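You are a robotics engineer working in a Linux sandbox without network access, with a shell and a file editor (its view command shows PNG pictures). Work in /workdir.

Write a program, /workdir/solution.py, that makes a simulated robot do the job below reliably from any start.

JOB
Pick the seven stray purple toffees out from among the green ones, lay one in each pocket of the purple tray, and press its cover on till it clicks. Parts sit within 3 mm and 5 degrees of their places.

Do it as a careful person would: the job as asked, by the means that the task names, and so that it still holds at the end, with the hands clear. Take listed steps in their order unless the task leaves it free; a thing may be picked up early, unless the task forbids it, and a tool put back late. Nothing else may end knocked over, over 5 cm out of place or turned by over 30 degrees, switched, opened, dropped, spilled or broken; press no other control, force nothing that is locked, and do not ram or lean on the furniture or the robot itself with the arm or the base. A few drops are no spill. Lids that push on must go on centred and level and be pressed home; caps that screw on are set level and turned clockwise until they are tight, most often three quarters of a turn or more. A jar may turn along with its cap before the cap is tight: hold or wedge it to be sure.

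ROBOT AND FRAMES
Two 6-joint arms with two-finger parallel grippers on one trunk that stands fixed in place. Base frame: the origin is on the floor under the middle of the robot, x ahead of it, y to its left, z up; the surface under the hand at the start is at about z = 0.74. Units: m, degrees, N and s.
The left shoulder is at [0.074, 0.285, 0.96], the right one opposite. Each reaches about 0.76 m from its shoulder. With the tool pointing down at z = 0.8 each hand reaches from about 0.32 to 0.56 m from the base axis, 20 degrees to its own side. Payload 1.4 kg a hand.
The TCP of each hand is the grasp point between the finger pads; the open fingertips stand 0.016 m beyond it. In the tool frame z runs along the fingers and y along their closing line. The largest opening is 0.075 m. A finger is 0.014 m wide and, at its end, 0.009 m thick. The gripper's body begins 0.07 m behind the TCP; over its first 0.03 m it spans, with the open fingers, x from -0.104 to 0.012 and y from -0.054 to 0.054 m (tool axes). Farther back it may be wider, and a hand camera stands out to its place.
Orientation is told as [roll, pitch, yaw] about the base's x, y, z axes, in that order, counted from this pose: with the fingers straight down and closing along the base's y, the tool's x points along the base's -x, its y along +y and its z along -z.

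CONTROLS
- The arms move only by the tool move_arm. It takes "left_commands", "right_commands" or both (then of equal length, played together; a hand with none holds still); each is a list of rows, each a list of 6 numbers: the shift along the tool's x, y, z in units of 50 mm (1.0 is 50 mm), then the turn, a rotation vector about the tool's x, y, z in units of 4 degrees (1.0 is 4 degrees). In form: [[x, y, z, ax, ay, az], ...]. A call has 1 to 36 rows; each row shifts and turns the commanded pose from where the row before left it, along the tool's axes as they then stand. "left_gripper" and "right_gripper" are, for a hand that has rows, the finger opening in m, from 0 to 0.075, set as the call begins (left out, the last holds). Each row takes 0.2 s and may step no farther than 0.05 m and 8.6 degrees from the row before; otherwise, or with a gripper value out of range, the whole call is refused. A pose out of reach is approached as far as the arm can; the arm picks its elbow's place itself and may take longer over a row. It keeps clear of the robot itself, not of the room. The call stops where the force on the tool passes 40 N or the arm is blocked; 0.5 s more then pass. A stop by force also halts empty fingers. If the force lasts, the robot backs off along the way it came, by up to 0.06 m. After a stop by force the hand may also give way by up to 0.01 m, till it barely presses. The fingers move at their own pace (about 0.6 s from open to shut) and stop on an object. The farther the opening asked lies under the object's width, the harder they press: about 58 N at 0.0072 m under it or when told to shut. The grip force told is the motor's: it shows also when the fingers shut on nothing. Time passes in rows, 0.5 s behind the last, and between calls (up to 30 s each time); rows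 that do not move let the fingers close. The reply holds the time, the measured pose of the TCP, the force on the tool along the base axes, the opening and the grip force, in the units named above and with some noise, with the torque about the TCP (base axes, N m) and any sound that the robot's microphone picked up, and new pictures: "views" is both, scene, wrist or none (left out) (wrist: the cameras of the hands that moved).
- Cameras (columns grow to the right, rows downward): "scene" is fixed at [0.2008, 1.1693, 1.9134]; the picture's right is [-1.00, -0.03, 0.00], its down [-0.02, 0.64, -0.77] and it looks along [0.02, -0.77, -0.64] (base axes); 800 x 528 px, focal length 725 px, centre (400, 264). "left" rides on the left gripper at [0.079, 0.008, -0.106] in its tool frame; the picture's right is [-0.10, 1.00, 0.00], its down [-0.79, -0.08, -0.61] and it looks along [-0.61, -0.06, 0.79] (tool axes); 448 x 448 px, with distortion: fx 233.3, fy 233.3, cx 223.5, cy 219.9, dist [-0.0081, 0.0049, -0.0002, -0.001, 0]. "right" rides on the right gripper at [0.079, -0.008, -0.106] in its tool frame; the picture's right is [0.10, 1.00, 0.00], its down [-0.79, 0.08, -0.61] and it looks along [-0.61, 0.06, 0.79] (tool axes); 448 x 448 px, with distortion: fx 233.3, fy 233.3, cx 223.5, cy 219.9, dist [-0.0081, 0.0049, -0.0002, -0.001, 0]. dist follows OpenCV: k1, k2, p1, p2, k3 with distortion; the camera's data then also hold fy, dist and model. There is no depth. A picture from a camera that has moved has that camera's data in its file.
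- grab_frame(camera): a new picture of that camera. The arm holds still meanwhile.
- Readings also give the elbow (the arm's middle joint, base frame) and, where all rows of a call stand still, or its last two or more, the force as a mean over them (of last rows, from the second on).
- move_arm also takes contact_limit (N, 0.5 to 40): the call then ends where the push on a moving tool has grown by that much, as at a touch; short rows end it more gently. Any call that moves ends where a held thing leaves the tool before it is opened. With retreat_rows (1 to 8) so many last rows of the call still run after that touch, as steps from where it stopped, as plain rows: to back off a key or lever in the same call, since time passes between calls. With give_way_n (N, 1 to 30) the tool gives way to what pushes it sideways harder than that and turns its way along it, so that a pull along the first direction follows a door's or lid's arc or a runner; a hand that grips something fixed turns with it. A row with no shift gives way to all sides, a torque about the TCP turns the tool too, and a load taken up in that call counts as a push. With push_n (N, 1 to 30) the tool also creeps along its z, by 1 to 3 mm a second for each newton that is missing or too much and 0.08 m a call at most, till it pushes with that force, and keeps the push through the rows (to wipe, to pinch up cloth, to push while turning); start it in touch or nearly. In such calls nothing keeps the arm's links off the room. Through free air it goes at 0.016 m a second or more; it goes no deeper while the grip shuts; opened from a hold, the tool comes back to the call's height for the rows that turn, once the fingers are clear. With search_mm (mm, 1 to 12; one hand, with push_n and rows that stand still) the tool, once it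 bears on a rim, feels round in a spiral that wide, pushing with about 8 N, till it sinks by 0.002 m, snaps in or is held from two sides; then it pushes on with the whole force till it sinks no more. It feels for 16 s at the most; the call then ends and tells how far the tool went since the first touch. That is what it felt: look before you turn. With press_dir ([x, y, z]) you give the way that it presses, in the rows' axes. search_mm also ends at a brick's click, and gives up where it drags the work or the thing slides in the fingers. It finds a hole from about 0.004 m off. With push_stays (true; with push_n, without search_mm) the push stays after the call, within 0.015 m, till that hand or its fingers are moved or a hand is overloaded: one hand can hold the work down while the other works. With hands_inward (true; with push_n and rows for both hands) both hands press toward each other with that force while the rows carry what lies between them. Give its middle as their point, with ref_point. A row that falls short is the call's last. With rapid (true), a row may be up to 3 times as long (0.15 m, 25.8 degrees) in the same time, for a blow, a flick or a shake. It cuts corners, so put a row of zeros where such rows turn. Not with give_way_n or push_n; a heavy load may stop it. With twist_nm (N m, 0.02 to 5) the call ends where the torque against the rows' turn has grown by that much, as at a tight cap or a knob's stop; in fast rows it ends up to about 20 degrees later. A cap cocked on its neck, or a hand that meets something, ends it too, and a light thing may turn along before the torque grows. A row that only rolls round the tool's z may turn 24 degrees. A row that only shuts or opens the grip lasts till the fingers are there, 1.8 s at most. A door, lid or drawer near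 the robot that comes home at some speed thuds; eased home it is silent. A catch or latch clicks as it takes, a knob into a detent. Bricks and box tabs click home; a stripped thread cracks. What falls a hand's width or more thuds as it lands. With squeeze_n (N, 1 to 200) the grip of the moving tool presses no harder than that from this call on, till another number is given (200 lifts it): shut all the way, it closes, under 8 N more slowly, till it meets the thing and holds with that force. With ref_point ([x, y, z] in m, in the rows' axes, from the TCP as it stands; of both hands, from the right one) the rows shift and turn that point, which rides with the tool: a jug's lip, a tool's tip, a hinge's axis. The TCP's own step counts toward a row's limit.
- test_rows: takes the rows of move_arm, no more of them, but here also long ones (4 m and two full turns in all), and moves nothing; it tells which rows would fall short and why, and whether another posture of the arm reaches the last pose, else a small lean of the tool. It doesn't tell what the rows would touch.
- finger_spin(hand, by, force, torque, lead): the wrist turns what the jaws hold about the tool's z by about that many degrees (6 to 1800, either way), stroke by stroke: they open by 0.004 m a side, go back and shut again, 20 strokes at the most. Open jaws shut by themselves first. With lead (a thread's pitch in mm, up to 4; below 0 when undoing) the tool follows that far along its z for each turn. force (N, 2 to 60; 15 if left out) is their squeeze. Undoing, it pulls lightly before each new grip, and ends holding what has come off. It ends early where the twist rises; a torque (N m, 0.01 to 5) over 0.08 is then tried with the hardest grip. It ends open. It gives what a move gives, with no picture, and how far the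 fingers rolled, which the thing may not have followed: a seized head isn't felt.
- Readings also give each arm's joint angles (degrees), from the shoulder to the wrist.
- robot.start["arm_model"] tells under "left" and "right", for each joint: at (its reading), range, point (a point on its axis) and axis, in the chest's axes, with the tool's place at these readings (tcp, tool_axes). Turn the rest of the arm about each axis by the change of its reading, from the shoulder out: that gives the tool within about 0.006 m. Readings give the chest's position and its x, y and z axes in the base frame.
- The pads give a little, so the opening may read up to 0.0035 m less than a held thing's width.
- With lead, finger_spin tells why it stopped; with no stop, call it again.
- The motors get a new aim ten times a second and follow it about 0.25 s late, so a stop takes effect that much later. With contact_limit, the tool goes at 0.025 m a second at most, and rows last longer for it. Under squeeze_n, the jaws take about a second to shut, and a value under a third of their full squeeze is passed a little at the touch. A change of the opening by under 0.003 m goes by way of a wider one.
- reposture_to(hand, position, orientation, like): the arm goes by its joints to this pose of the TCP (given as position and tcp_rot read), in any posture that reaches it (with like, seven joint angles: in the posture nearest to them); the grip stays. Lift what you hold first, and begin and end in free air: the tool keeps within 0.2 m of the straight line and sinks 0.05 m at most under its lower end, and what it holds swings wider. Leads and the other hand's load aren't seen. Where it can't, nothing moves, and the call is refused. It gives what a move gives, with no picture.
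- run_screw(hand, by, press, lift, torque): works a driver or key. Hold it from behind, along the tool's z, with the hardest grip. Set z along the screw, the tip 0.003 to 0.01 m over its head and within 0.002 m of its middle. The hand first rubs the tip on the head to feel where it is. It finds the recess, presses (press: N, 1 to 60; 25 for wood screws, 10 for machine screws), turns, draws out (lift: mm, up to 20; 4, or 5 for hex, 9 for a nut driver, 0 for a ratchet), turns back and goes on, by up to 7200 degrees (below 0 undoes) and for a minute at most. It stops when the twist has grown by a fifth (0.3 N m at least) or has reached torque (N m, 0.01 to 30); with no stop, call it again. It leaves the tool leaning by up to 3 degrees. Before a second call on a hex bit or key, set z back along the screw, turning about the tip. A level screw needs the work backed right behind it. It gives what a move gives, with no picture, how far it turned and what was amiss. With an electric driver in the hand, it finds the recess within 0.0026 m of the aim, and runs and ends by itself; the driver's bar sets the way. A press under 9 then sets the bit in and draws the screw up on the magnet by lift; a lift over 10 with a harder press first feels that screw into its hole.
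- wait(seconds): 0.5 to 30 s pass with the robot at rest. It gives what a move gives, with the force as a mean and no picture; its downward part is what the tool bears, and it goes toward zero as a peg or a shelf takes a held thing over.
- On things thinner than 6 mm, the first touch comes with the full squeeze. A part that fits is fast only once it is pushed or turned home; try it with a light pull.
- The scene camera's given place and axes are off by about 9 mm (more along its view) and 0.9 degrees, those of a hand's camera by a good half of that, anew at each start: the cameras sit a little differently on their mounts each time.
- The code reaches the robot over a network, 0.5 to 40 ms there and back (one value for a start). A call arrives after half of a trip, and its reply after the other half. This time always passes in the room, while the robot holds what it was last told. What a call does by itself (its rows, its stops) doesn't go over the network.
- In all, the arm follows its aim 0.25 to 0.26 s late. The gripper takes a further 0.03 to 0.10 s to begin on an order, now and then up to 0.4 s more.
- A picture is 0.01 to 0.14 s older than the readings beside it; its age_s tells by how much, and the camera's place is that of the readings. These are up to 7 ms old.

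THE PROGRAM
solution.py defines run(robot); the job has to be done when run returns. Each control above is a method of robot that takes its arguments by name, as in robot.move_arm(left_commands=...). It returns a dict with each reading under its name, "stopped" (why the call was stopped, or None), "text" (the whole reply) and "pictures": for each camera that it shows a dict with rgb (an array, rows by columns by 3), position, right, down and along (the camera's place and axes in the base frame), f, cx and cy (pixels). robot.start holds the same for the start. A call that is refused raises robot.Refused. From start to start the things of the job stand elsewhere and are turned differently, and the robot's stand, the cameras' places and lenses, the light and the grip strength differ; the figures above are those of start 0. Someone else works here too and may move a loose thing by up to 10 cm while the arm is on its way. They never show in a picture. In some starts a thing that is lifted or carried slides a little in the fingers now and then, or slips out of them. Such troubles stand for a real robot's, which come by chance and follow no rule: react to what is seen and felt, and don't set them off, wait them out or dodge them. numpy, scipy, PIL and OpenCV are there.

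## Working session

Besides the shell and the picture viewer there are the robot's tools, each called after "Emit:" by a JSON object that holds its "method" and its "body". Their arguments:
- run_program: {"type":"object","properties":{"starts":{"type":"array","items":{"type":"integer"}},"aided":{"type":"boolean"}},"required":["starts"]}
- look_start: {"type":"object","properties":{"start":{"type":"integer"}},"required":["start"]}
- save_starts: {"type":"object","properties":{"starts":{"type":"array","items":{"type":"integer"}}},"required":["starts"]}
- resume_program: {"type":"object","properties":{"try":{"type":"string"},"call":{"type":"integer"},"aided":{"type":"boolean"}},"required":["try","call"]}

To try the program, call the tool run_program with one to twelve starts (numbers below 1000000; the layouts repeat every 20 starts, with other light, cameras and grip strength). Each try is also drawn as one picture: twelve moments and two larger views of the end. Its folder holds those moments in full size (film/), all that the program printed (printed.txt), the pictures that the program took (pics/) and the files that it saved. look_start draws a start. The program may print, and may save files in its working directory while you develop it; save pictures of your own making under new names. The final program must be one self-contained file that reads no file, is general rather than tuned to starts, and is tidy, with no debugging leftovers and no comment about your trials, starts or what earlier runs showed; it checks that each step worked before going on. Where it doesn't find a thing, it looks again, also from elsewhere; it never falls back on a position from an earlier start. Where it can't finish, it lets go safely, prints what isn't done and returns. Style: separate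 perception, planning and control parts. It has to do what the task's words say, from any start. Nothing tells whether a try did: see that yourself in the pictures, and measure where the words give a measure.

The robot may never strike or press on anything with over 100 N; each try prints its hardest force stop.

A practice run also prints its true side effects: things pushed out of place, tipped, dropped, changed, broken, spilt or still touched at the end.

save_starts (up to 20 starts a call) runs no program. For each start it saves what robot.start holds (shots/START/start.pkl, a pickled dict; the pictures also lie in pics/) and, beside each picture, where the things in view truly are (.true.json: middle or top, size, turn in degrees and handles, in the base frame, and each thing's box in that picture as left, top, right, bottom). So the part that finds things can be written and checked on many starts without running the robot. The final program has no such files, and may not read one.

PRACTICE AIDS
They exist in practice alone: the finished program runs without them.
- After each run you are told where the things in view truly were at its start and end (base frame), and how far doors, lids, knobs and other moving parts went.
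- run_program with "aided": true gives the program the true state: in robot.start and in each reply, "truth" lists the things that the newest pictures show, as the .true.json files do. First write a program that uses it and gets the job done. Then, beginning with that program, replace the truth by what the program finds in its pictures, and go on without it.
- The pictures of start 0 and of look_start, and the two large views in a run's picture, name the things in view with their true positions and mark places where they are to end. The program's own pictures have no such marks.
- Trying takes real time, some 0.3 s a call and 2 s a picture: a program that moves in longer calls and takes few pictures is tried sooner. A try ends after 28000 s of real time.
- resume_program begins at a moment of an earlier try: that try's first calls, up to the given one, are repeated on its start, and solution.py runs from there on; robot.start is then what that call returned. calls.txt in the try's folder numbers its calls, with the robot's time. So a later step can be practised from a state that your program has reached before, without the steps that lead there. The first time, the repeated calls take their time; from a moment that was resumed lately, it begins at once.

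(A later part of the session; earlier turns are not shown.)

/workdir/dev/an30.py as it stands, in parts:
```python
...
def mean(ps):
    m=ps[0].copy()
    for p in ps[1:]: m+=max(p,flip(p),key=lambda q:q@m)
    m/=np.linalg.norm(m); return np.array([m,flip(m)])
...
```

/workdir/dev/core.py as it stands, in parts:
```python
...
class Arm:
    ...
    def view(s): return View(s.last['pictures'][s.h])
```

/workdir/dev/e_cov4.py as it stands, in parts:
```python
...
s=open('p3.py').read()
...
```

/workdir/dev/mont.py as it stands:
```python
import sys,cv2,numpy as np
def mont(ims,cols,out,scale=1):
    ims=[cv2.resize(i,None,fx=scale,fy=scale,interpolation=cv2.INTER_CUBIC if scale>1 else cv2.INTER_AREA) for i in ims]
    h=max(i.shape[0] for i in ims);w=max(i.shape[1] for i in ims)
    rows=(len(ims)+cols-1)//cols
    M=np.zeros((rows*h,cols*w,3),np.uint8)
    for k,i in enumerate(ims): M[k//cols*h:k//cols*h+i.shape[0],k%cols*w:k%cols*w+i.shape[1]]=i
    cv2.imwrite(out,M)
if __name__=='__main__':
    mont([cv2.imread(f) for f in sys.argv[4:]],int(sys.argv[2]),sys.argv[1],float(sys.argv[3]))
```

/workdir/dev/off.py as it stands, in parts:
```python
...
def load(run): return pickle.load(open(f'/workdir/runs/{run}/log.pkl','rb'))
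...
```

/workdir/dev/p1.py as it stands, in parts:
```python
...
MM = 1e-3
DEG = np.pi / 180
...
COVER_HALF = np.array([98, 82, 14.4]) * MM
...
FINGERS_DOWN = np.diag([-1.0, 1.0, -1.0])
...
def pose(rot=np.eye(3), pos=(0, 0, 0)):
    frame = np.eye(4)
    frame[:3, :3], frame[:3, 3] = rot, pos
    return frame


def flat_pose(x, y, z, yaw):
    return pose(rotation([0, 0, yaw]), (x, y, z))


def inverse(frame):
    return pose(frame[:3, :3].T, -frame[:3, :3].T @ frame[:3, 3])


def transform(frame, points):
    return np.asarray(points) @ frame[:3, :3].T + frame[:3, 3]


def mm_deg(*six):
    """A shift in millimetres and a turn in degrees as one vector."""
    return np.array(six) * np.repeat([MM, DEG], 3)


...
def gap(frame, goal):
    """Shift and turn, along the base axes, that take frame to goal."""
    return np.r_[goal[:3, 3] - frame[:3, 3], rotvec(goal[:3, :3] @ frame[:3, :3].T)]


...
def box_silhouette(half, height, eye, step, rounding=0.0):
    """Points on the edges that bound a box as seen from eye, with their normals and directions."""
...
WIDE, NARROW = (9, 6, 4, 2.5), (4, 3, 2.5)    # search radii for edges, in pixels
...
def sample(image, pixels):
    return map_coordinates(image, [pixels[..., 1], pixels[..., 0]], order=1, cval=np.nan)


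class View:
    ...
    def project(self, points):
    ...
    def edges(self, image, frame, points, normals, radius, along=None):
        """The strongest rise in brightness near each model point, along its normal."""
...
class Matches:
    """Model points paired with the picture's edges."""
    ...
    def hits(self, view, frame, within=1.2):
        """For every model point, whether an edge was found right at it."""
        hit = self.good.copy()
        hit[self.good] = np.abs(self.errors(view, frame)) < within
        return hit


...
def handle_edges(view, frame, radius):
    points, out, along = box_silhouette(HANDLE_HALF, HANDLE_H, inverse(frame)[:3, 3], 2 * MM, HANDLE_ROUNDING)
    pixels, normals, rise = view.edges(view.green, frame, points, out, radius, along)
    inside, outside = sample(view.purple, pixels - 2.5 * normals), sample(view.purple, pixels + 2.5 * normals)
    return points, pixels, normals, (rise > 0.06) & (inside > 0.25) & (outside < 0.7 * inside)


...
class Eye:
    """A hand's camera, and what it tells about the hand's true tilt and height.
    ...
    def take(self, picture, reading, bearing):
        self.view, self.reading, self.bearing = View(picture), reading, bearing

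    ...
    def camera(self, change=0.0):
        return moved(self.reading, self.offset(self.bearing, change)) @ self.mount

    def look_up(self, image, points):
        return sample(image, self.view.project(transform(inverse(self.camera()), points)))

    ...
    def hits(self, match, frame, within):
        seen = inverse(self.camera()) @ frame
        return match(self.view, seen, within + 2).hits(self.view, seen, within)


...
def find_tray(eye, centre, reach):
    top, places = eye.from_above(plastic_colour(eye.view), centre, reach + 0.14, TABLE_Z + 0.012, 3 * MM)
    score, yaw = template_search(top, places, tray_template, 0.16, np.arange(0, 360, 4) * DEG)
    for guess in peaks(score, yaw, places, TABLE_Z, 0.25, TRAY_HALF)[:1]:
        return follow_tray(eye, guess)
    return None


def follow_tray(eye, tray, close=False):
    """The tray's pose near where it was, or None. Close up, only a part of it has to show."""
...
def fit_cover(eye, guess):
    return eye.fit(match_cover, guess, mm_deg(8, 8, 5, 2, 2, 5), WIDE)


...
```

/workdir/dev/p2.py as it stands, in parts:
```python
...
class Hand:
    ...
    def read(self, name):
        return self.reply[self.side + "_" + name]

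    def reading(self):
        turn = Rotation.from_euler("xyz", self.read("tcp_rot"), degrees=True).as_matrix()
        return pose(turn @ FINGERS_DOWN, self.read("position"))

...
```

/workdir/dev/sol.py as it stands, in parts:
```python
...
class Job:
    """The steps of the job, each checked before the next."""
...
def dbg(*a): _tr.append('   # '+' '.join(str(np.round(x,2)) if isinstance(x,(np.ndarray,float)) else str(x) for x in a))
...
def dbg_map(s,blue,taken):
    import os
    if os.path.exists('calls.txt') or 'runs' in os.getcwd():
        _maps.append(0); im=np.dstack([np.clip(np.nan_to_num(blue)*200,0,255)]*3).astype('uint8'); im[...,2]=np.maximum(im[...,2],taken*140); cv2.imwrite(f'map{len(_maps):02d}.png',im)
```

```bash
cd /workdir && cat > dev/an61.py <<'E'
# replay runs, dump the state at every aim_at_tray with the cover
import sys,pickle,types,copy,numpy as np
ver=sys.argv[1]
src=''.join(open(f'/workdir/dev/p{i}_{ver}.py').read() for i in (1,2,3))+'\ndef dbg(*a): pass\ndef dbg_map(*a): pass\n'
m=types.ModuleType('m'); sys.modules['m']=m; exec(src,m.__dict__)
class Stop(BaseException): pass
class R:
    class Refused(Exception): pass
    def __init__(s,L): s.L=L; s.start=L[0][2]; s.i=0
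    def move_arm(s,**k):
        s.i+=1
        if s.i>=len(s.L): raise Stop('log ended')
        o=s.L[s.i][1]
        if set(o)!=set(k): raise Stop(f'keys differ {s.L[s.i][3]}')
        for a in k:
            if a=='views': continue
            if np.shape(k[a])!=np.shape(o[a]) or np.abs(np.array(k[a])-np.array(o[a])).max()>0.01: raise Stop(f'differs {s.L[s.i][3]}')
        return s.L[s.i][2]
orig=m.Job.aim_at_tray
for run in sys.argv[2:]:
    L=pickle.load(open(f'/workdir/runs/{run}/log.pkl','rb')); r=R(L); out=[]
    def spy(self,place,height):
        res=orig(self,place,height); h=self.right
        if h.load.first_print is None:
            out.append(dict(i=r.i,place=place,tray=self.tray.copy(),tool=h.load.tool.copy(),error=h.eye.error.copy(),mount=h.eye.mount,reading=h.eye.reading,bearing=h.eye.bearing,pose=h.pose(),height=height,pic=L[r.i][2]['pictures']['right'],snap=any('snap' in str(L[j][2].get('heard')) for j in range(r.i,min(r.i+3,len(L))))))
        return res
    m.Job.aim_at_tray=spy
    try: m.run(r); why='returned'
    except Stop as e: why=str(e)
    print(run,r.i,'of',len(L)-1,why,len(out),flush=True)
    pickle.dump(out,open(f'/workdir/tmp/cov_{run}.pkl','wb'))
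E
export OMP_NUM_THREADS=1 OPENBLAS_NUM_THREADS=1
(timeout 3000 python3 dev/an61.py v11 $(cd runs; ls -d 034_*) > tmp/an61a.txt 2>&1 &) ; (timeout 3000 python3 dev/an61.py v10 $(cd runs; ls -d 033_*) > tmp/an61b.txt 2>&1 &) ; sleep 400; cat tmp/an61a.txt tmp/an61b.txt
```

```text
Done.
034_start101 646 of 646 returned 10
Done.
033_start80 486 of 486 returned 11
```

```bash
cd /workdir; top -bn1 | head -15; cat tmp/an61a.txt tmp/an61b.txt
```

```text
top - 21:45:36 up  5:14,  0 users,  load average: 2.00, 1.73, 2.12
Tasks: 76 total, 3 running, 73 sleep, 0 d-sleep, 0 stopped, 0 zombie
%Cpu(s): 97.8 us,  2.2 sy,  0.0 ni,  0.0 id,  0.0 wa,  0.0 hi,  0.0 si,  0.0 st 
MiB Mem :   3987.2 total,   2660.1 free,    912.2 used,    671.3 buff/cache     
MiB Swap:      0.0 total,      0.0 free,      0.0 used.   3075.0 avail Mem 

  PID USER      PR  NI    VIRT    RES    SHR S  %CPU  %MEM     TIME+ COMMAND
 5113 agent     20   0  671636 298068  51420 R 101.0   7.3   6:37.26 python3.13
 5114 agent     20   0  731320 357372  51508 R  96.2   8.8   6:36.89 python3.13
    1 root      10 -10   63020  11976   9188 S   0.0   0.3   1:48.94 process_a+
    2 root      20   0       0      0      0 S   0.0   0.0   0:00.01 kthreadd
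    3 root      20   0       0      0      0 S   0.0   0.0   0:00.00 pool_work+
    4 root       0 -20       0      0      0 I   0.0   0.0   0:00.00 kworker/R+
    5 root       0 -20       0      0      0 I   0.0   0.0   0:00.00 kworker/R+
    6 root       0 -20       0      0      0 I   0.0   0.0   0:00.00 kworker/R+
Done.
034_start101 646 of 646 returned 10
Done.
033_start80 486 of 486 returned 11
```

```bash
cd /workdir && cat > dev/an62.py <<'E'
import sys,pickle,types,numpy as np,cv2
sys.path.insert(0,'/workdir/dev')
from mont import mont
src=open('/workdir/dev/p1.py').read()+'\ndef dbg(*a): pass\ndef dbg_map(*a): pass\n'
exec(src)
np.set_printoptions(suppress=True,precision=1,linewidth=200)
def eye_of(s):
    e=Eye(s['mount']); e.error=s['error'].copy(); e.take(s['pic'],s['reading'],s['bearing']); e.levelled_at=s['reading']; return e
def overlay(e,things,sc=2.4):
    im=((np.clip(e.view.rgb/1.25,0,1)[...,::-1])**.8*255).astype('uint8'); im=cv2.resize(im,None,fx=sc,fy=sc,interpolation=cv2.INTER_CUBIC)
    for match,frame in things:
        seen=inverse(e.camera())@frame
        mm=match(e.view,seen,3.2); h=mm.hits(e.view,seen,1.2)
        pts=ALL[match](e.view,seen)
        for p,ok in zip(e.view.project(transform(seen,pts)),h):
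            cv2.circle(im,tuple(int(v) for v in np.round((p+.5)*sc-.5)),1,(0,200,0) if ok else (0,0,255),-1)
    return im
def _pts(match):
    def f(view,seen):
        keep=[]
        orig=Matches.__init__
        def init(self,*parts): keep.append(np.concatenate([p[0] for p in parts])); orig(self,*parts)
        Matches.__init__=init; match(view,seen,3); Matches.__init__=orig
        return keep[0]
    return f
ALL={match_cover:_pts(match_cover),match_tray:_pts(match_tray)}
if __name__=='__main__':
    S=pickle.load(open(f'/workdir/tmp/cov_{sys.argv[1]}.pkl','rb')); s=S[int(sys.argv[2])]
    e=eye_of(s); cover=s['pose']@inverse(s['tool'])
    mont([overlay(e,[(match_cover,cover),(match_tray,s['tray'])])],1,'/workdir/tmp/a.png')
E
python3 dev/an62.py 033_start80 -1
```

```text
(no output)
```

View /workdir/tmp/a.png

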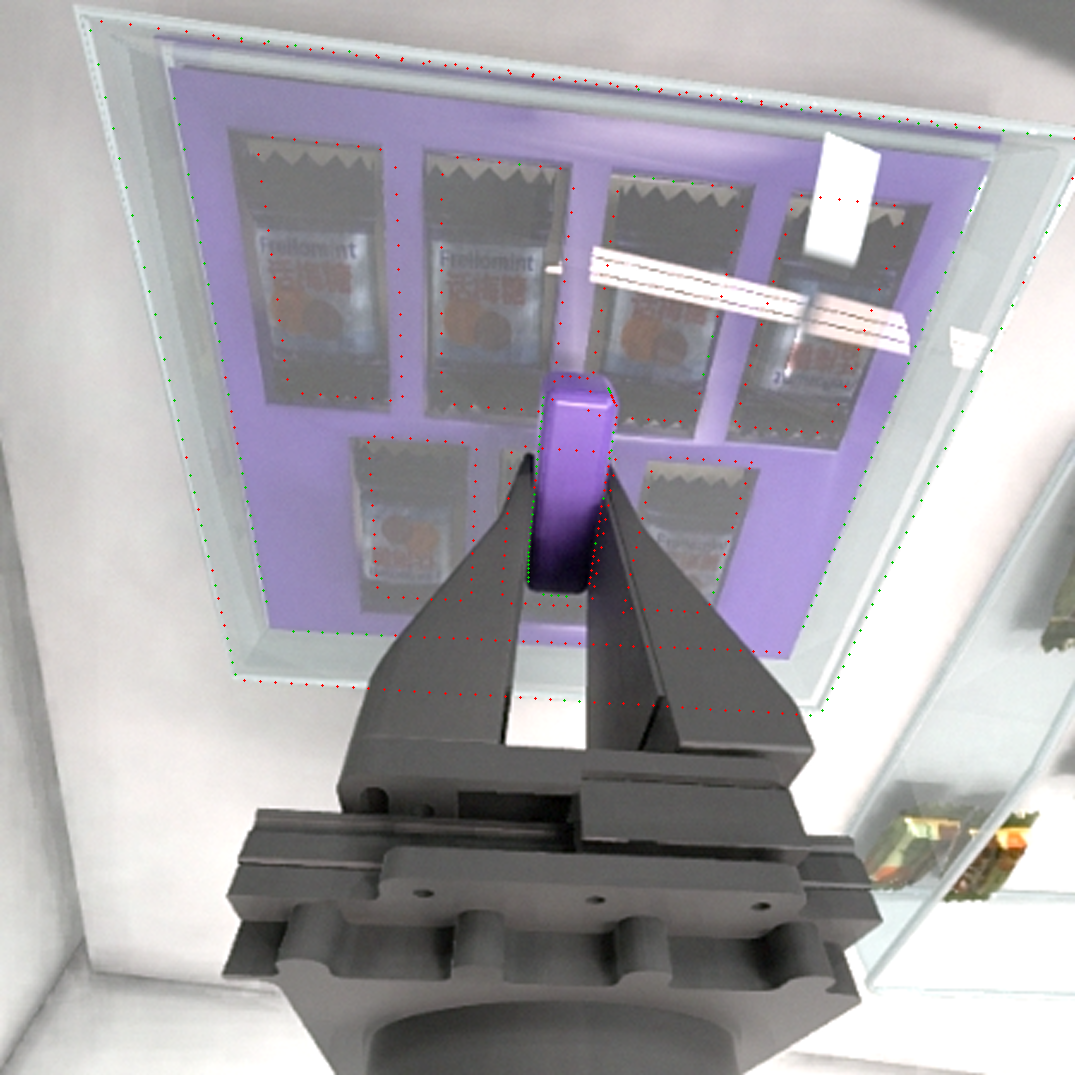

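```bash
cd /workdir && sleep 570; cat tmp/an61a.txt tmp/an61b.txt | grep -v Done
```

```text
034_start101 646 of 646 returned 10
034_start102 560 of 560 returned 12
034_start104 559 of 559 returned 11
034_start106 630 of 630 returned 13
033_start80 486 of 486 returned 11
Trying again: the hand won't settle
Trying again: the fingers met something
Trying again: the fingers met something
Trying again: the fingers met something
Trying again: the fingers met something
033_start81 891 of 891 returned 13
033_start82 510 of 510 returned 12
033_start83 557 of 557 returned 11
```

```bash
cd /workdir && cat > dev/an63.py <<'E'
from an62 import *
import glob
for f in sorted(glob.glob('/workdir/tmp/cov_*.pkl')):
    S=pickle.load(open(f,'rb')); s=S[-1]; e=eye_of(s)
    cover=s['pose']@inverse(s['tool']); home=s['tray']@s['place']
    # frame with y pointing away from the camera
    flip=flat_pose(0,0,0,np.pi if transform(inverse(home),e.camera()[:3,3])[1]>0 else 0)
    d=lambda c: gap(np.eye(4),inverse(home@flip)@c@flip)/([MM]*3+[DEG]*3)
    fit=fit_cover(e,cover)
    print(f[-12:-4],'cam',transform(inverse(home@flip),e.camera()[:3,3])/MM,'flip',int(flip[0,0]),int(s['place'][0,0]),'believed',d(cover),'refit',d(fit.pose),round(fit.hits.mean(),2),'err',s['error']/[DEG,DEG,MM],'first',S[0]['error']/[DEG,DEG,MM])
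E
cd dev; python3 an63.py
```

```text
_start80 cam [ 20.4 -55.7 165.5] flip -1 0 believed [ 2.   2.1  1.   0.2  1.7 -0.3] refit [ 2.   1.9  1.   0.   1.8 -0.3] 0.54 err [-1.  -2.1 -0.8] first [-2.4 -2.6 -3.1]
_start81 cam [ 18.1 -60.2 166.3] flip -1 -1 believed [ 2.1 -0.3  2.7 -0.4  0.7 -0. ] refit [ 2.  -0.7  2.6 -0.8  0.8 -0.2] 0.66 err [-1.  -0.5  0.4] first [-1.8 -0.7 -2.2]
_start82 cam [  4.5 -72.1 154.4] flip -1 -1 believed [-0.1  1.7 -0.1 -0.3  0.2 -0.3] refit [-0.2  1.7 -0.1 -0.3  0.3 -0.3] 0.74 err [ 1.9  4.9 -0.1] first [ 1.9  4.5 -2.2]
_start83 cam [  8.9 -89.1 151.8] flip -1 -1 believed [ 0.4  2.3  0.3 -0.1  0.7  0.1] refit [0.5 2.3 0.1 0.1 0.7 0. ] 0.7 err [-1.3 -4.3 -0.8] first [-1.3 -4.4 -1.8]
start101 cam [ 13.  -62.  173.7] flip -1 0 believed [ 1.1  0.8  1.  -0.3  0.7 -0.2] refit [ 0.9  0.9  1.5 -0.1  1.1 -0.2] 0.57 err [-1.3 -0.9  1.3] first [-1.8 -1.1 -2. ]
start102 cam [  4.9 -75.4 146.1] flip -1 -1 believed [-0.3  1.8 -0.4  0.1 -0.2 -0.2] refit [-0.4  1.8 -0.3 -0.1  0.1 -0.2] 0.67 err [ 1.5  5.  -0.4] first [ 1.8  4.9 -3.1]
start104 cam [  6.5 -82.1 155. ] flip -1 0 believed [-0.6 -0.3  1.3 -0.3  0.3 -0. ] refit [-0.8  1.4  0.3  0.2  0.6 -0.6] 0.52 err [-0.5 -1.6 -1.5] first [-0.6 -1.7 -2.6]
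start106 cam [ 10.2 -66.2 163. ] flip 1 1 believed [ 0.8  1.3  0.1  0.1  0.9 -0.2] refit [ 0.7  1.4  0.1  0.1  0.9 -0.1] 0.76 err [0.6 2.5 1.7] first [ 0.1  2.3 -1.3]
```

```bash
cd /workdir && cat > dev/an64.py <<'E'
from an62 import *
S=pickle.load(open(f'/workdir/tmp/cov_{sys.argv[1]}.pkl','rb')); s=S[int(sys.argv[2])]
e=eye_of(s); cover=s['pose']@inverse(s['tool'])
im=overlay(e,[(match_cover,cover),(match_tray,s['tray'])],5)
x0,y0,x1,y1=[int(a)*5 for a in sys.argv[3].split(',')]
cv2.imwrite('/workdir/tmp/a.png',im[y0:y1,x0:x1])
E
cd dev; python3 an64.py 033_start83 -1 10,20,260,310
```

```text
(no output)
```

View /workdir/tmp/a.png

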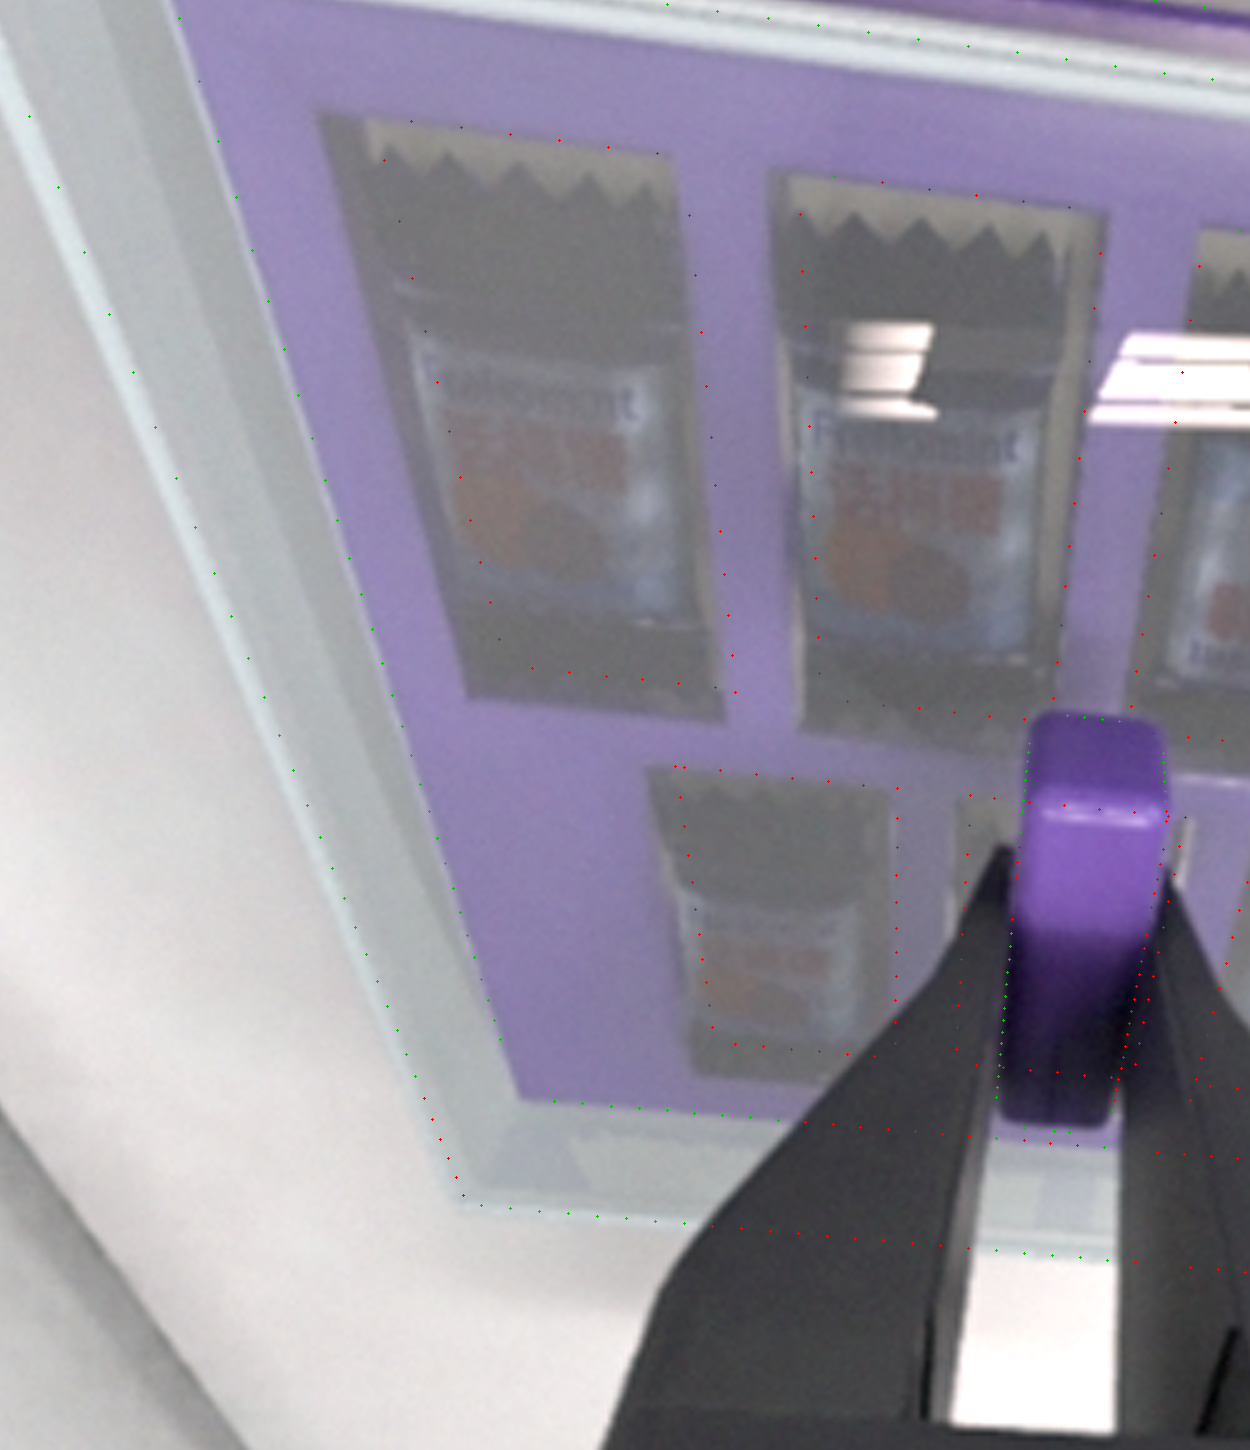

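```bash
cd /workdir/dev && python3 - <<'E'
from an62 import *
S=pickle.load(open('/workdir/tmp/cov_033_start83.pkl','rb'))
print([(s['i'],round(s['height']/MM)) for s in S])
ims=[]
for k in (0,1,3,6):
    s=S[k]; e=eye_of(s); cover=s['pose']@inverse(s['tool'])
    print(k,gap(np.eye(4),inverse(s['tray']@s['place'])@cover)/([MM]*3+[DEG]*3),s['tray'][:3,3]/MM,s['error']/[DEG,DEG,MM])
    im=overlay(e,[(match_tray,s['tray'])],1.9); ims.append(im[:int(320*1.9)])
mont(ims,2,'/workdir/tmp/a.png')
E
```

```text
[(529, 26), (531, 16), (533, 16), (535, 16), (535, 11), (537, 11), (537, 11), (539, 0), (541, 0), (543, 0), (545, 0)]
0 [ 6.5 -3.4 58.7  0.9  0.4  0. ] [ 267.  -344.9  740. ] [-1.3 -4.4 -1.8]
1 [ 1.6 -1.2 25.6 -0.1  0.5 -0. ] [ 267.4 -344.9  740. ] [-1.4 -4.6 -1.5]
3 [-0.5  0.5 15.1 -0.2 -0.2 -0.1] [ 267.9 -344.7  740. ] [-1.4 -4.5 -1.5]
6 [-0.4  0.3 11.3 -0.  -0.2 -0.1] [ 268.1 -344.4  740. ] [-1.3 -4.6 -1.5]
```

View /workdir/tmp/a.png

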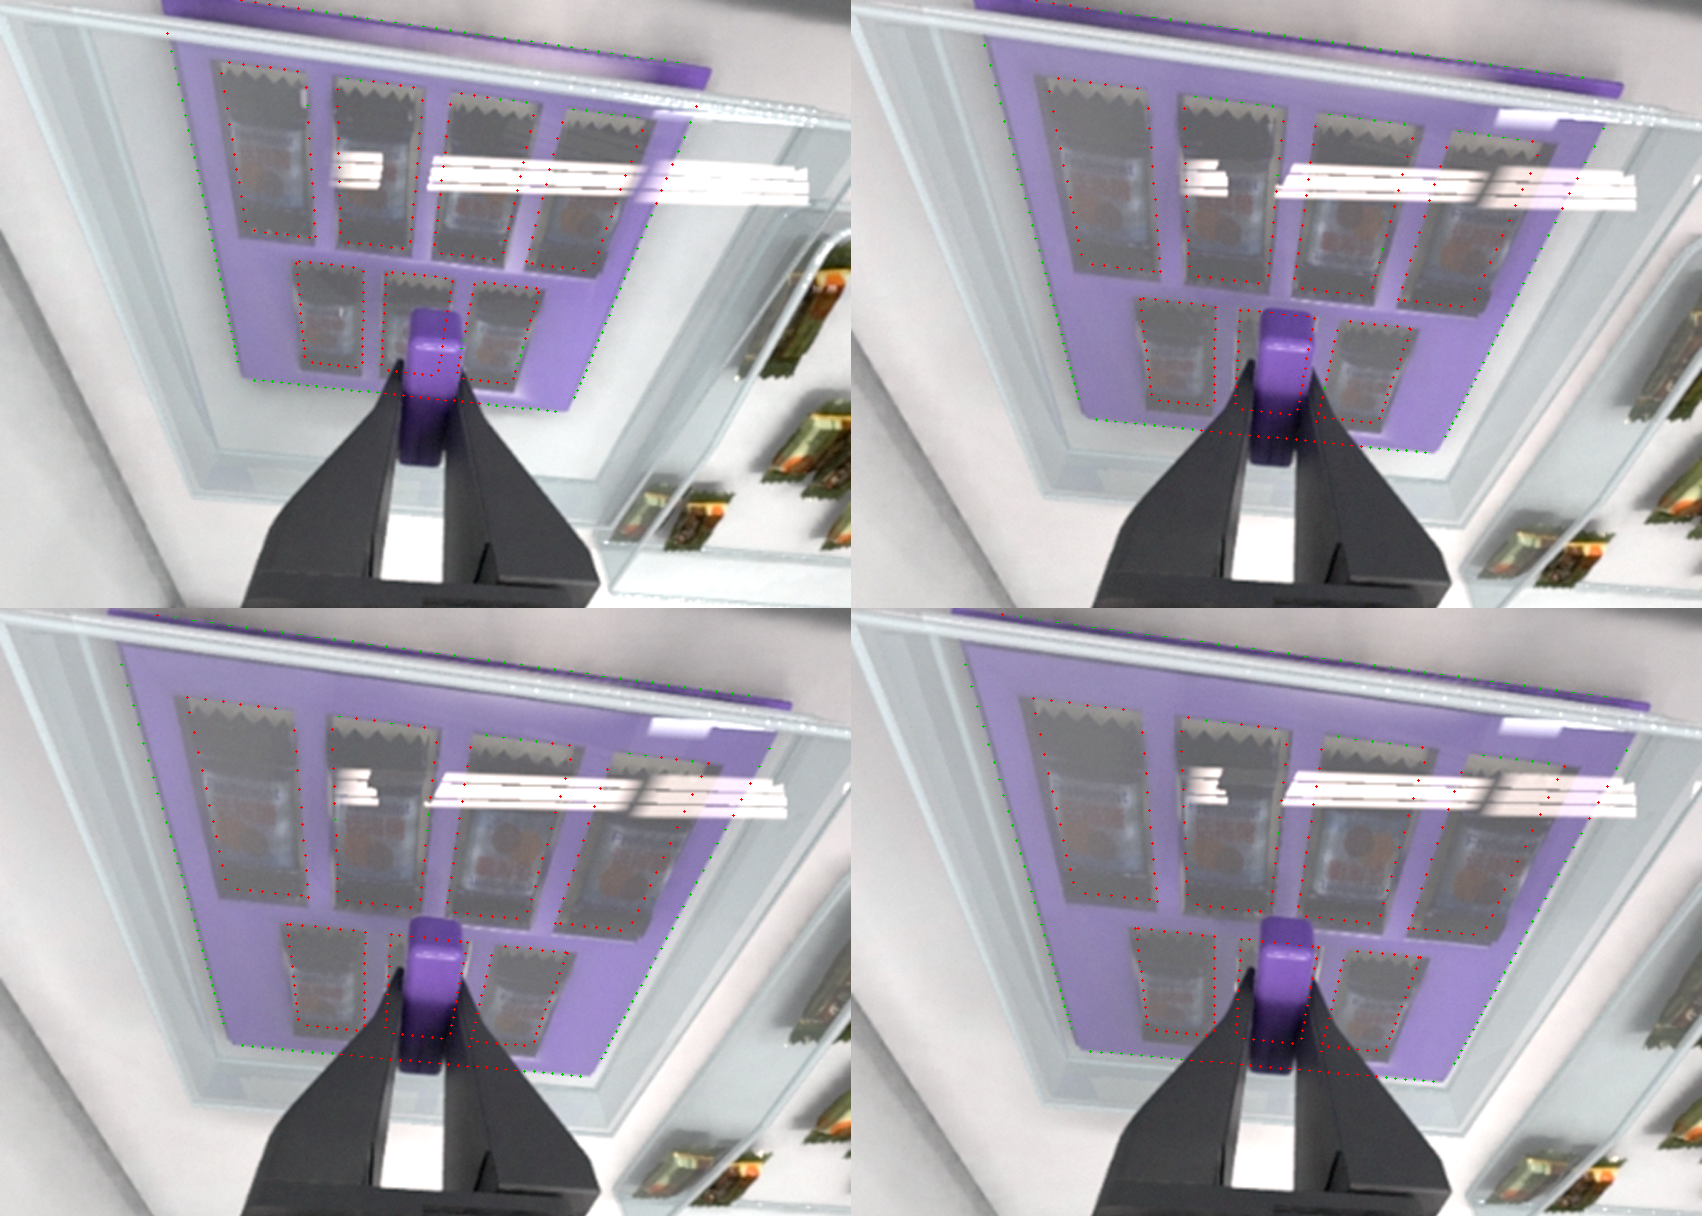

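```bash
cd /workdir/dev && grep -nE 'inspect_tray|POCKETS' ../runs/033_start83/trace.txt | tail -4 | cut -c1-200; grep -A1 -E '^[0-9]+ .*inspect_tray' ../runs/033_start83/trace.txt | tail -2| cut -c1-200;  grep -A1 -E '^[0-9]+ .*inspect_tray' ../runs/033_start83/trace.txt | head -5| cut -c1-200; cat ../tmp/an61?.txt | grep -c returned
```

```text
712:396 574.8 persist>centre_toffees>inspect_tray>look_at>swing r [0.3145, -0.35, 0.8633] [0.7, 19.6, -11.5] F[-1.4, -0.6, -0.3] w0.0032 g0.0  
728:   # POCKETS [] [0, 1, 2, 3, 4, 5, 6] []
995:502 705.4 persist>centre_toffees>inspect_tray>look_at>swing r [0.3099, -0.3506, 0.8606] [1.0, 19.7, -12.0] F[-3.3, 0.8, 0.0] w0.0104 g0.0  
1011:   # POCKETS [] [0, 1, 2, 3, 4, 5, 6] []
502 705.4 persist>centre_toffees>inspect_tray>look_at>swing r [0.3099, -0.3506, 0.8606] [1.0, 19.7, -12.0] F[-3.3, 0.8, 0.0] w0.0104 g0.0  
   # level match_tray 1 [ 269.36 -341.27  740.  ] -91.81 175 370 [-0.64 -4.58 -8.81] True
1 4.1 persist>inspect_tray>locate_tray>look_at>work_with>swing l [0.2799, 0.4044, 0.9812] [0.7, 0.2, 0.1] F[2.3, 0.5, 0.2] w0.0751 g0.1  
4 7.5 persist>inspect_tray>locate_tray>look_at>work_with>calibrate>swing r [0.4381, -0.2006, 0.9405] [0.1, -19.7, 0.2] F[-0.7, -1.4, -1.3] w0.075 g0.0  
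   # mount [  80.05   -7.98 -112.49]
6 9.3 persist>inspect_tray>locate_tray>look_at>work_with>calibrate>swing r [0.4411, -0.2497, 0.9402] [-0.3, -24.8, 10.2] F[2.7, 0.8, -0.4] w0.075 g0.1  
   # mount [  80.09   -7.96 -112.05]
8
```

```bash
cd /workdir/dev && grep -A1 -E '^[0-9]+ .*inspect_tray>look_at' ../runs/033_start83/trace.txt | head -3| cut -c1-200; python3 - <<'E'
from an62 import *
S=pickle.load(open('/workdir/tmp/cov_033_start83.pkl','rb')); L=pickle.load(open('/workdir/runs/033_start83/log.pkl','rb'))
def eye_at(i,err):
    r=L[i][2]; reading=pose(Rotation.from_euler('xyz',r['right_tcp_rot'],degrees=True).as_matrix()@FINGERS_DOWN,r['right_position'])
    e=Eye(S[0]['mount']); e.error=np.array(err)*[DEG,DEG,MM]; e.take(r['pictures']['right'],reading,np.arctan2(reading[1,3]+.3054,reading[0,3]-.074)); return e
ims=[]
first=[i for i,l in enumerate(L) if 'inspect_tray>look_at' in l[3] and 'pictures' in l[2] and l[2]['pictures']][0]
for i in (first,502):
    e=eye_at(i,(-.64,-4.58,-8.8)); t=find_tray(e,(.27,-.34),.1); t=follow_tray(e,t); print(t[:3,3],e.error/[DEG,DEG,MM])
    ims.append(overlay(e,[(match_tray,t)],3)[:800,200:1150])
mont(ims,2,'/workdir/tmp/a.png')
E
```

```text
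10 16.5 persist>inspect_tray>look_at>swing r [0.282, -0.3514, 0.8638] [0.7, 19.5, -13.0] F[0.3, -0.1, 0.4] w0.003 g0.0  
   # level match_tray 1 [ 241.98 -342.19  740.  ] -91.87 303 370 [-0.69 -4.84 -8.7 ] True
--
[ 0.2 -0.3  0.7] [-0.7 -4.8 -8.7]
[ 0.3 -0.3  0.7] [-0.7 -4.6 -8.8]
```

View /workdir/tmp/a.png

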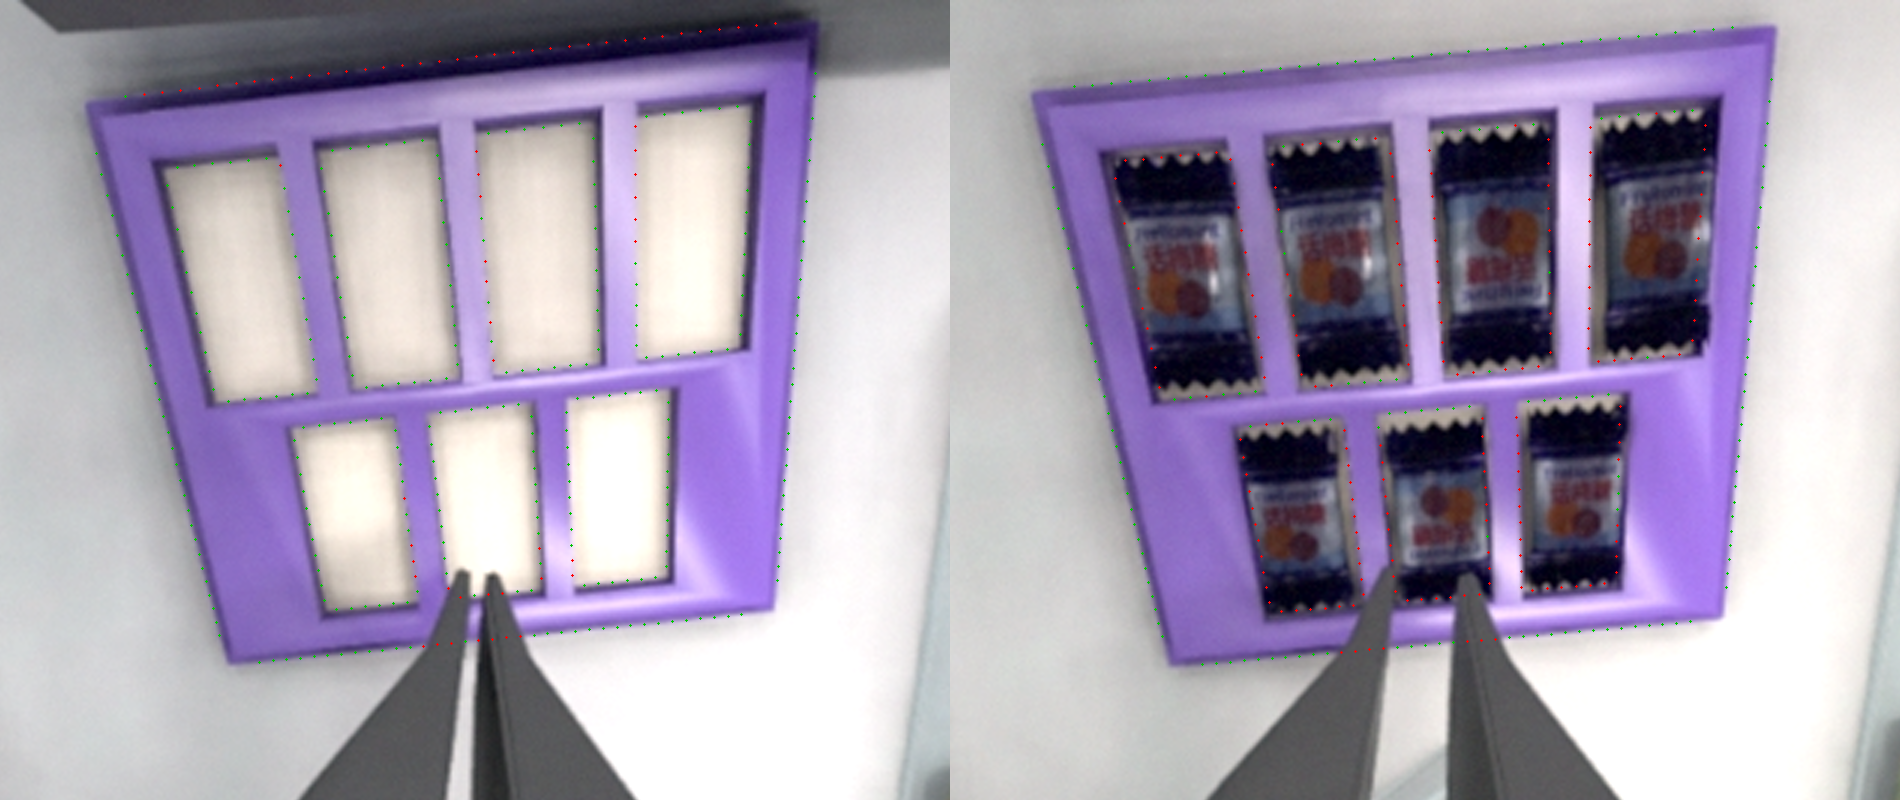

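```bash
cd /workdir && sleep 575; cat tmp/an61?.txt | grep -c returned
```

```text
15
```

```bash
cd /workdir && sleep 575; cat tmp/an61?.txt | grep -c returned
```

```text
20
```

```bash
cd /workdir && sleep 500; cat tmp/an61?.txt | grep -c returned; cd dev; python3 an63.py | sed 's/ err.*//'
```

```text
24
_start80 cam [ 20.4 -55.7 165.5] flip -1 0 believed [ 2.   2.1  1.   0.2  1.7 -0.3] refit [ 2.   1.9  1.   0.   1.8 -0.3] 0.54
_start81 cam [ 18.1 -60.2 166.3] flip -1 -1 believed [ 2.1 -0.3  2.7 -0.4  0.7 -0. ] refit [ 2.  -0.7  2.6 -0.8  0.8 -0.2] 0.66
_start82 cam [  4.5 -72.1 154.4] flip -1 -1 believed [-0.1  1.7 -0.1 -0.3  0.2 -0.3] refit [-0.2  1.7 -0.1 -0.3  0.3 -0.3] 0.74
_start83 cam [  8.9 -89.1 151.8] flip -1 -1 believed [ 0.4  2.3  0.3 -0.1  0.7  0.1] refit [0.5 2.3 0.1 0.1 0.7 0. ] 0.7
_start85 cam [  0.1 -65.1 173. ] flip 1 0 believed [0.4 1.2 0.4 0.1 0.1 0.1] refit [ 0.3  1.3  0.3 -0.1  0.3  0.1] 0.76
_start87 cam [   9.3 -119.9  113.2] flip -1 0 believed [ 0.2  2.7  0.6  0.7 -0.1  0.1] refit [ 0.2  2.5  0.9  0.4 -0.2  0. ] 0.52
_start90 cam [  3.  -65.  161.1] flip 1 0 believed [-0.6  2.3  1.2 -0.8 -0.1 -0.3] refit [-0.6  2.3  1.2 -0.8 -0.1 -0.3] 0.63
_start91 cam [   6.3 -105.1  126.1] flip -1 0 believed [ 1.   0.9  1.2  0.  -0.4 -0. ] refit [ 0.8  2.8  1.2 -0.3 -0.1 -0.5] 0.48
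_start93 cam [  6.6 -98.3 127.1] flip -1 0 believed [ 0.   1.3  0.9  0.1 -0.   0. ] refit [-0.1  1.3  1.   0.1  0.   0.1] 0.47
_start96 cam [ 13.6 -53.1 163.7] flip -1 0 believed [ 1.   2.3  0.6 -0.3  0.4 -0.2] refit [ 0.9  1.8  1.  -0.2  0.7 -0.6] 0.47
_start97 cam [ 13.1 -58.9 162.6] flip -1 -1 believed [ 1.5  2.   0.1  0.5  1.6 -0.5] refit [ 1.4  1.3  0.2  0.4  1.6 -0.6] 0.56
_start98 cam [  3.3 -63.4 177.8] flip 1 0 believed [0.5 0.3 0.5 0.1 0.2 0.2] refit [ 0.3  0.2  0.7  0.   0.4 -0. ] 0.71
start101 cam [ 13.  -62.  173.7] flip -1 0 believed [ 1.1  0.8  1.  -0.3  0.7 -0.2] refit [ 0.9  0.9  1.5 -0.1  1.1 -0.2] 0.57
start102 cam [  4.9 -75.4 146.1] flip -1 -1 believed [-0.3  1.8 -0.4  0.1 -0.2 -0.2] refit [-0.4  1.8 -0.3 -0.1  0.1 -0.2] 0.67
start104 cam [  6.5 -82.1 155. ] flip -1 0 believed [-0.6 -0.3  1.3 -0.3  0.3 -0. ] refit [-0.8  1.4  0.3  0.2  0.6 -0.6] 0.52
start106 cam [ 10.2 -66.2 163. ] flip 1 1 believed [ 0.8  1.3  0.1  0.1  0.9 -0.2] refit [ 0.7  1.4  0.1  0.1  0.9 -0.1] 0.76
start108 cam [  6.3 -63.  177.9] flip 1 1 believed [ 1.2  1.6  0.8 -0.   0.5  0. ] refit [ 1.   1.6  1.  -0.1  0.7 -0.2] 0.61
start109 cam [  0.8 -78.3 157.4] flip -1 0 believed [-0.5  2.5  0.4 -0.4 -0.1 -0.1] refit [-0.9  2.4  0.6 -0.9  0.3 -0.1] 0.56
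start111 cam [   7.8 -108.7  135.2] flip -1 0 believed [-1.   2.9 -0.9  0.4  0.6 -0.1] refit [-1.2  3.  -1.3 -0.   0.7 -0.2] 0.61
start112 cam [ 10.7 -70.3 175.5] flip 1 1 believed [ 0.8  0.9  1.4 -0.4  0.8 -0.3] refit [ 0.9 -0.9  2.   0.1  0.9 -0.6] 0.57
start114 cam [  2.4 -88.7 145.9] flip -1 -1 believed [ 0.2  2.  -0.   0.  -0.  -0.2] refit [ 0.1  2.  -0.   0.1  0.2 -0.4] 0.66
start115 cam [ 12.7 -62.3 162.2] flip 1 1 believed [ 1.   2.2  0.9  0.1  0.8 -0.1] refit [ 1.1  1.9  0.4 -0.1  1.1 -0.2] 0.63
start117 cam [  6.2 -68.4 168.6] flip -1 0 believed [ 0.4  1.7 -0.1 -0.6  0.5 -0. ] refit [ 0.3  3.8  0.5 -0.1  0.6 -0. ] 0.55
start119 cam [  1.1 -54.  156.6] flip 1 1 believed [-0.7  1.9 -0.3 -0.4  0.   0.1] refit [-0.7  1.4  0.4 -0.4  0.1 -0.5] 0.5
```

```bash
cd /workdir/dev && cat > an65.py <<'E'
from an62 import *
import glob
rows=[]
for f in sorted(glob.glob('/workdir/tmp/cov_*.pkl'))[::2]:
    S=pickle.load(open(f,'rb')); s=S[-1]; e=eye_of(s)
    home=s['tray']@s['place']; flip=flat_pose(0,0,0,np.pi if transform(inverse(home),e.camera()[:3,3])[1]>0 else 0); home=home@flip
    cover=s['pose']@inverse(s['tool'])@flip
    top=2*COVER_HALF[2]; t=np.arange(-14,14.01,.2)*MM; u=np.arange(-40,40,.6)*MM; U,T=np.meshgrid(u,t,indexing='ij'); tiles=[]
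    for pts in (np.dstack([U,-COVER_HALF[1]-T,top+0*T]),np.dstack([U*.3-.065,COVER_HALF[1]+T,top+0*T]),np.dstack([-COVER_HALF[0]-T,U,top+0*T]),np.dstack([COVER_HALF[0]+T,U,top+0*T])):
        P=transform(home,pts); im=np.dstack([e.look_up(e.view.rgb[...,c],P) for c in (2,1,0)]); im=np.nan_to_num(im)
        im=(np.clip((im-.5)/.7,0,1)*255).astype('uint8'); im[:12,70]=(0,0,255); im[-12:,70]=(0,0,255); im[:,-2:]=0; im[-1]=0
        tiles.append(im)
    r=np.hstack(tiles); cv2.putText(r,f[-7:-4],(3,30),0,.5,(0,255,255),1); rows.append(r)
mont(rows,2,'/workdir/tmp/a.png')
E
python3 an65.py
```

```text
(no output)
```

View /workdir/tmp/a.png

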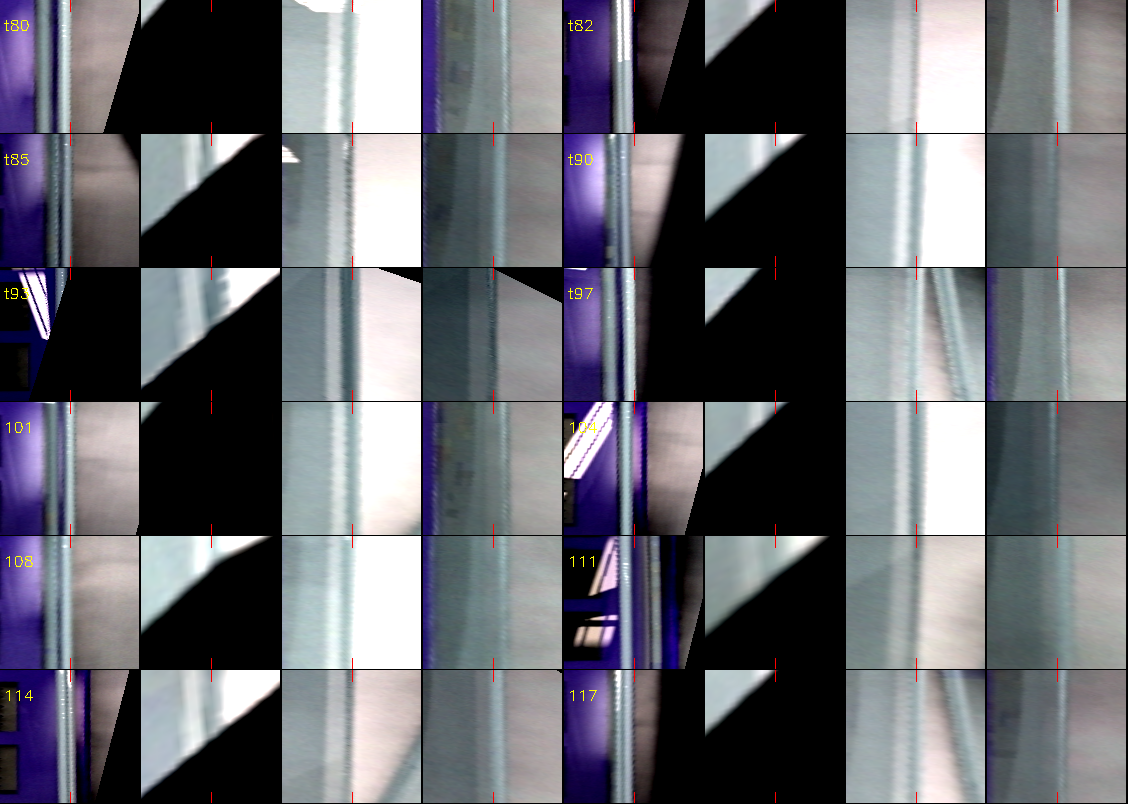

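```bash
cd /workdir/dev && cat > an66.py <<'E'
from an62 import *
import glob
def make(kind,thr,half,sig=0):
    def shell(view,frame,radius):
        points,out,along=box_silhouette(half,half[2],inverse(frame)[:3,3],5*MM)
        if not hasattr(view,'tt'):
            src=view.soft if sig else view.rgb
            view.tt={'diff':src[...,0]-src[...,1],'rel':(src[...,0]-src[...,1])/(src[...,1]+.2)}[kind]
        pixels,normals,rise=view.edges(view.tt,frame,points,out,radius,along)
        inside=pixels-1.5*normals
        good=(rise>thr)&(sample(view.green,inside)>.45)&(sample(view.tt,inside)<-.01)
        return points,pixels,normals,good
    return lambda view,frame,radius: Matches(handle_edges(view,frame,radius),shell(view,frame,radius))
D=[]
for f in sorted(glob.glob('/workdir/tmp/cov_*.pkl')):
    S=pickle.load(open(f,'rb')); D.append((f[-7:-4],S))
def test(match,verbose=False,k=-1):
    res=[]
    for n,S in D:
        s=S[k]; e=eye_of(s); cover=s['pose']@inverse(s['tool']); home=s['tray']@s['place']
        flip=flat_pose(0,0,0,np.pi if transform(inverse(home),e.camera()[:3,3])[1]>0 else 0)
        fit=e.fit(match,cover,mm_deg(8,8,5,2,2,5),WIDE)
        res.append(np.r_[gap(np.eye(4),inverse(home@flip)@fit.pose@flip)/([MM]*3+[DEG]*3),fit.hits.mean()*10])
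        if verbose: print(n,res[-1])
    res=np.array(res); print('mean',res.mean(0),'sd',res.std(0),'minhits',res[:,6].min().round(1))
if __name__=='__main__':
    test(match_cover)
    for kind,thr,sig in product(('diff','rel'),(.012,.02),(0,1)):
        print(kind,thr,sig,end=' '); test(make(kind,thr,COVER_HALF,sig))
E
python3 an66.py
```

```text
mean [ 0.4  1.7  0.6 -0.1  0.6 -0.2  6. ] sd [0.8 1.  0.8 0.3 0.5 0.2 0.9] minhits 4.7
diff 0.012 0 mean [ 0.8  0.4  2.  -0.   0.  -0.1  6.6] sd [0.9 0.6 0.7 0.4 0.6 0.2 1. ] minhits 4.5
diff 0.012 1 mean [ 0.8  0.4  2.1 -0.   0.  -0.1  6.5] sd [0.9 0.6 0.7 0.4 0.6 0.2 1.1] minhits 4.4
diff 0.02 0 mean [ 0.8  0.4  2.  -0.   0.  -0.1  6.5] sd [0.9 0.6 0.7 0.4 0.6 0.2 1. ] minhits 4.4
diff 0.02 1 mean [ 0.8  0.4  2.1 -0.   0.  -0.1  6.3] sd [0.9 0.5 0.7 0.4 0.5 0.2 1.1] minhits 4.2
rel 0.012 0 mean [ 0.8  0.7  2.  -0.1 -0.1 -0.1  6.2] sd [0.8 1.2 0.7 0.4 0.5 0.2 1. ] minhits 4.3
rel 0.012 1 mean [ 0.8  0.5  2.1 -0.1 -0.  -0.1  6.2] sd [0.8 1.  0.7 0.4 0.5 0.2 1.1] minhits 4.2
rel 0.02 0 mean [ 0.8  0.6  2.  -0.1 -0.1 -0.1  6.1] sd [0.8 1.2 0.7 0.4 0.5 0.2 1. ] minhits 4.2
rel 0.02 1 mean [ 0.8  0.5  2.1 -0.1 -0.  -0.1  5.9] sd [0.8 1.  0.7 0.4 0.5 0.2 1.1] minhits 4.0
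```

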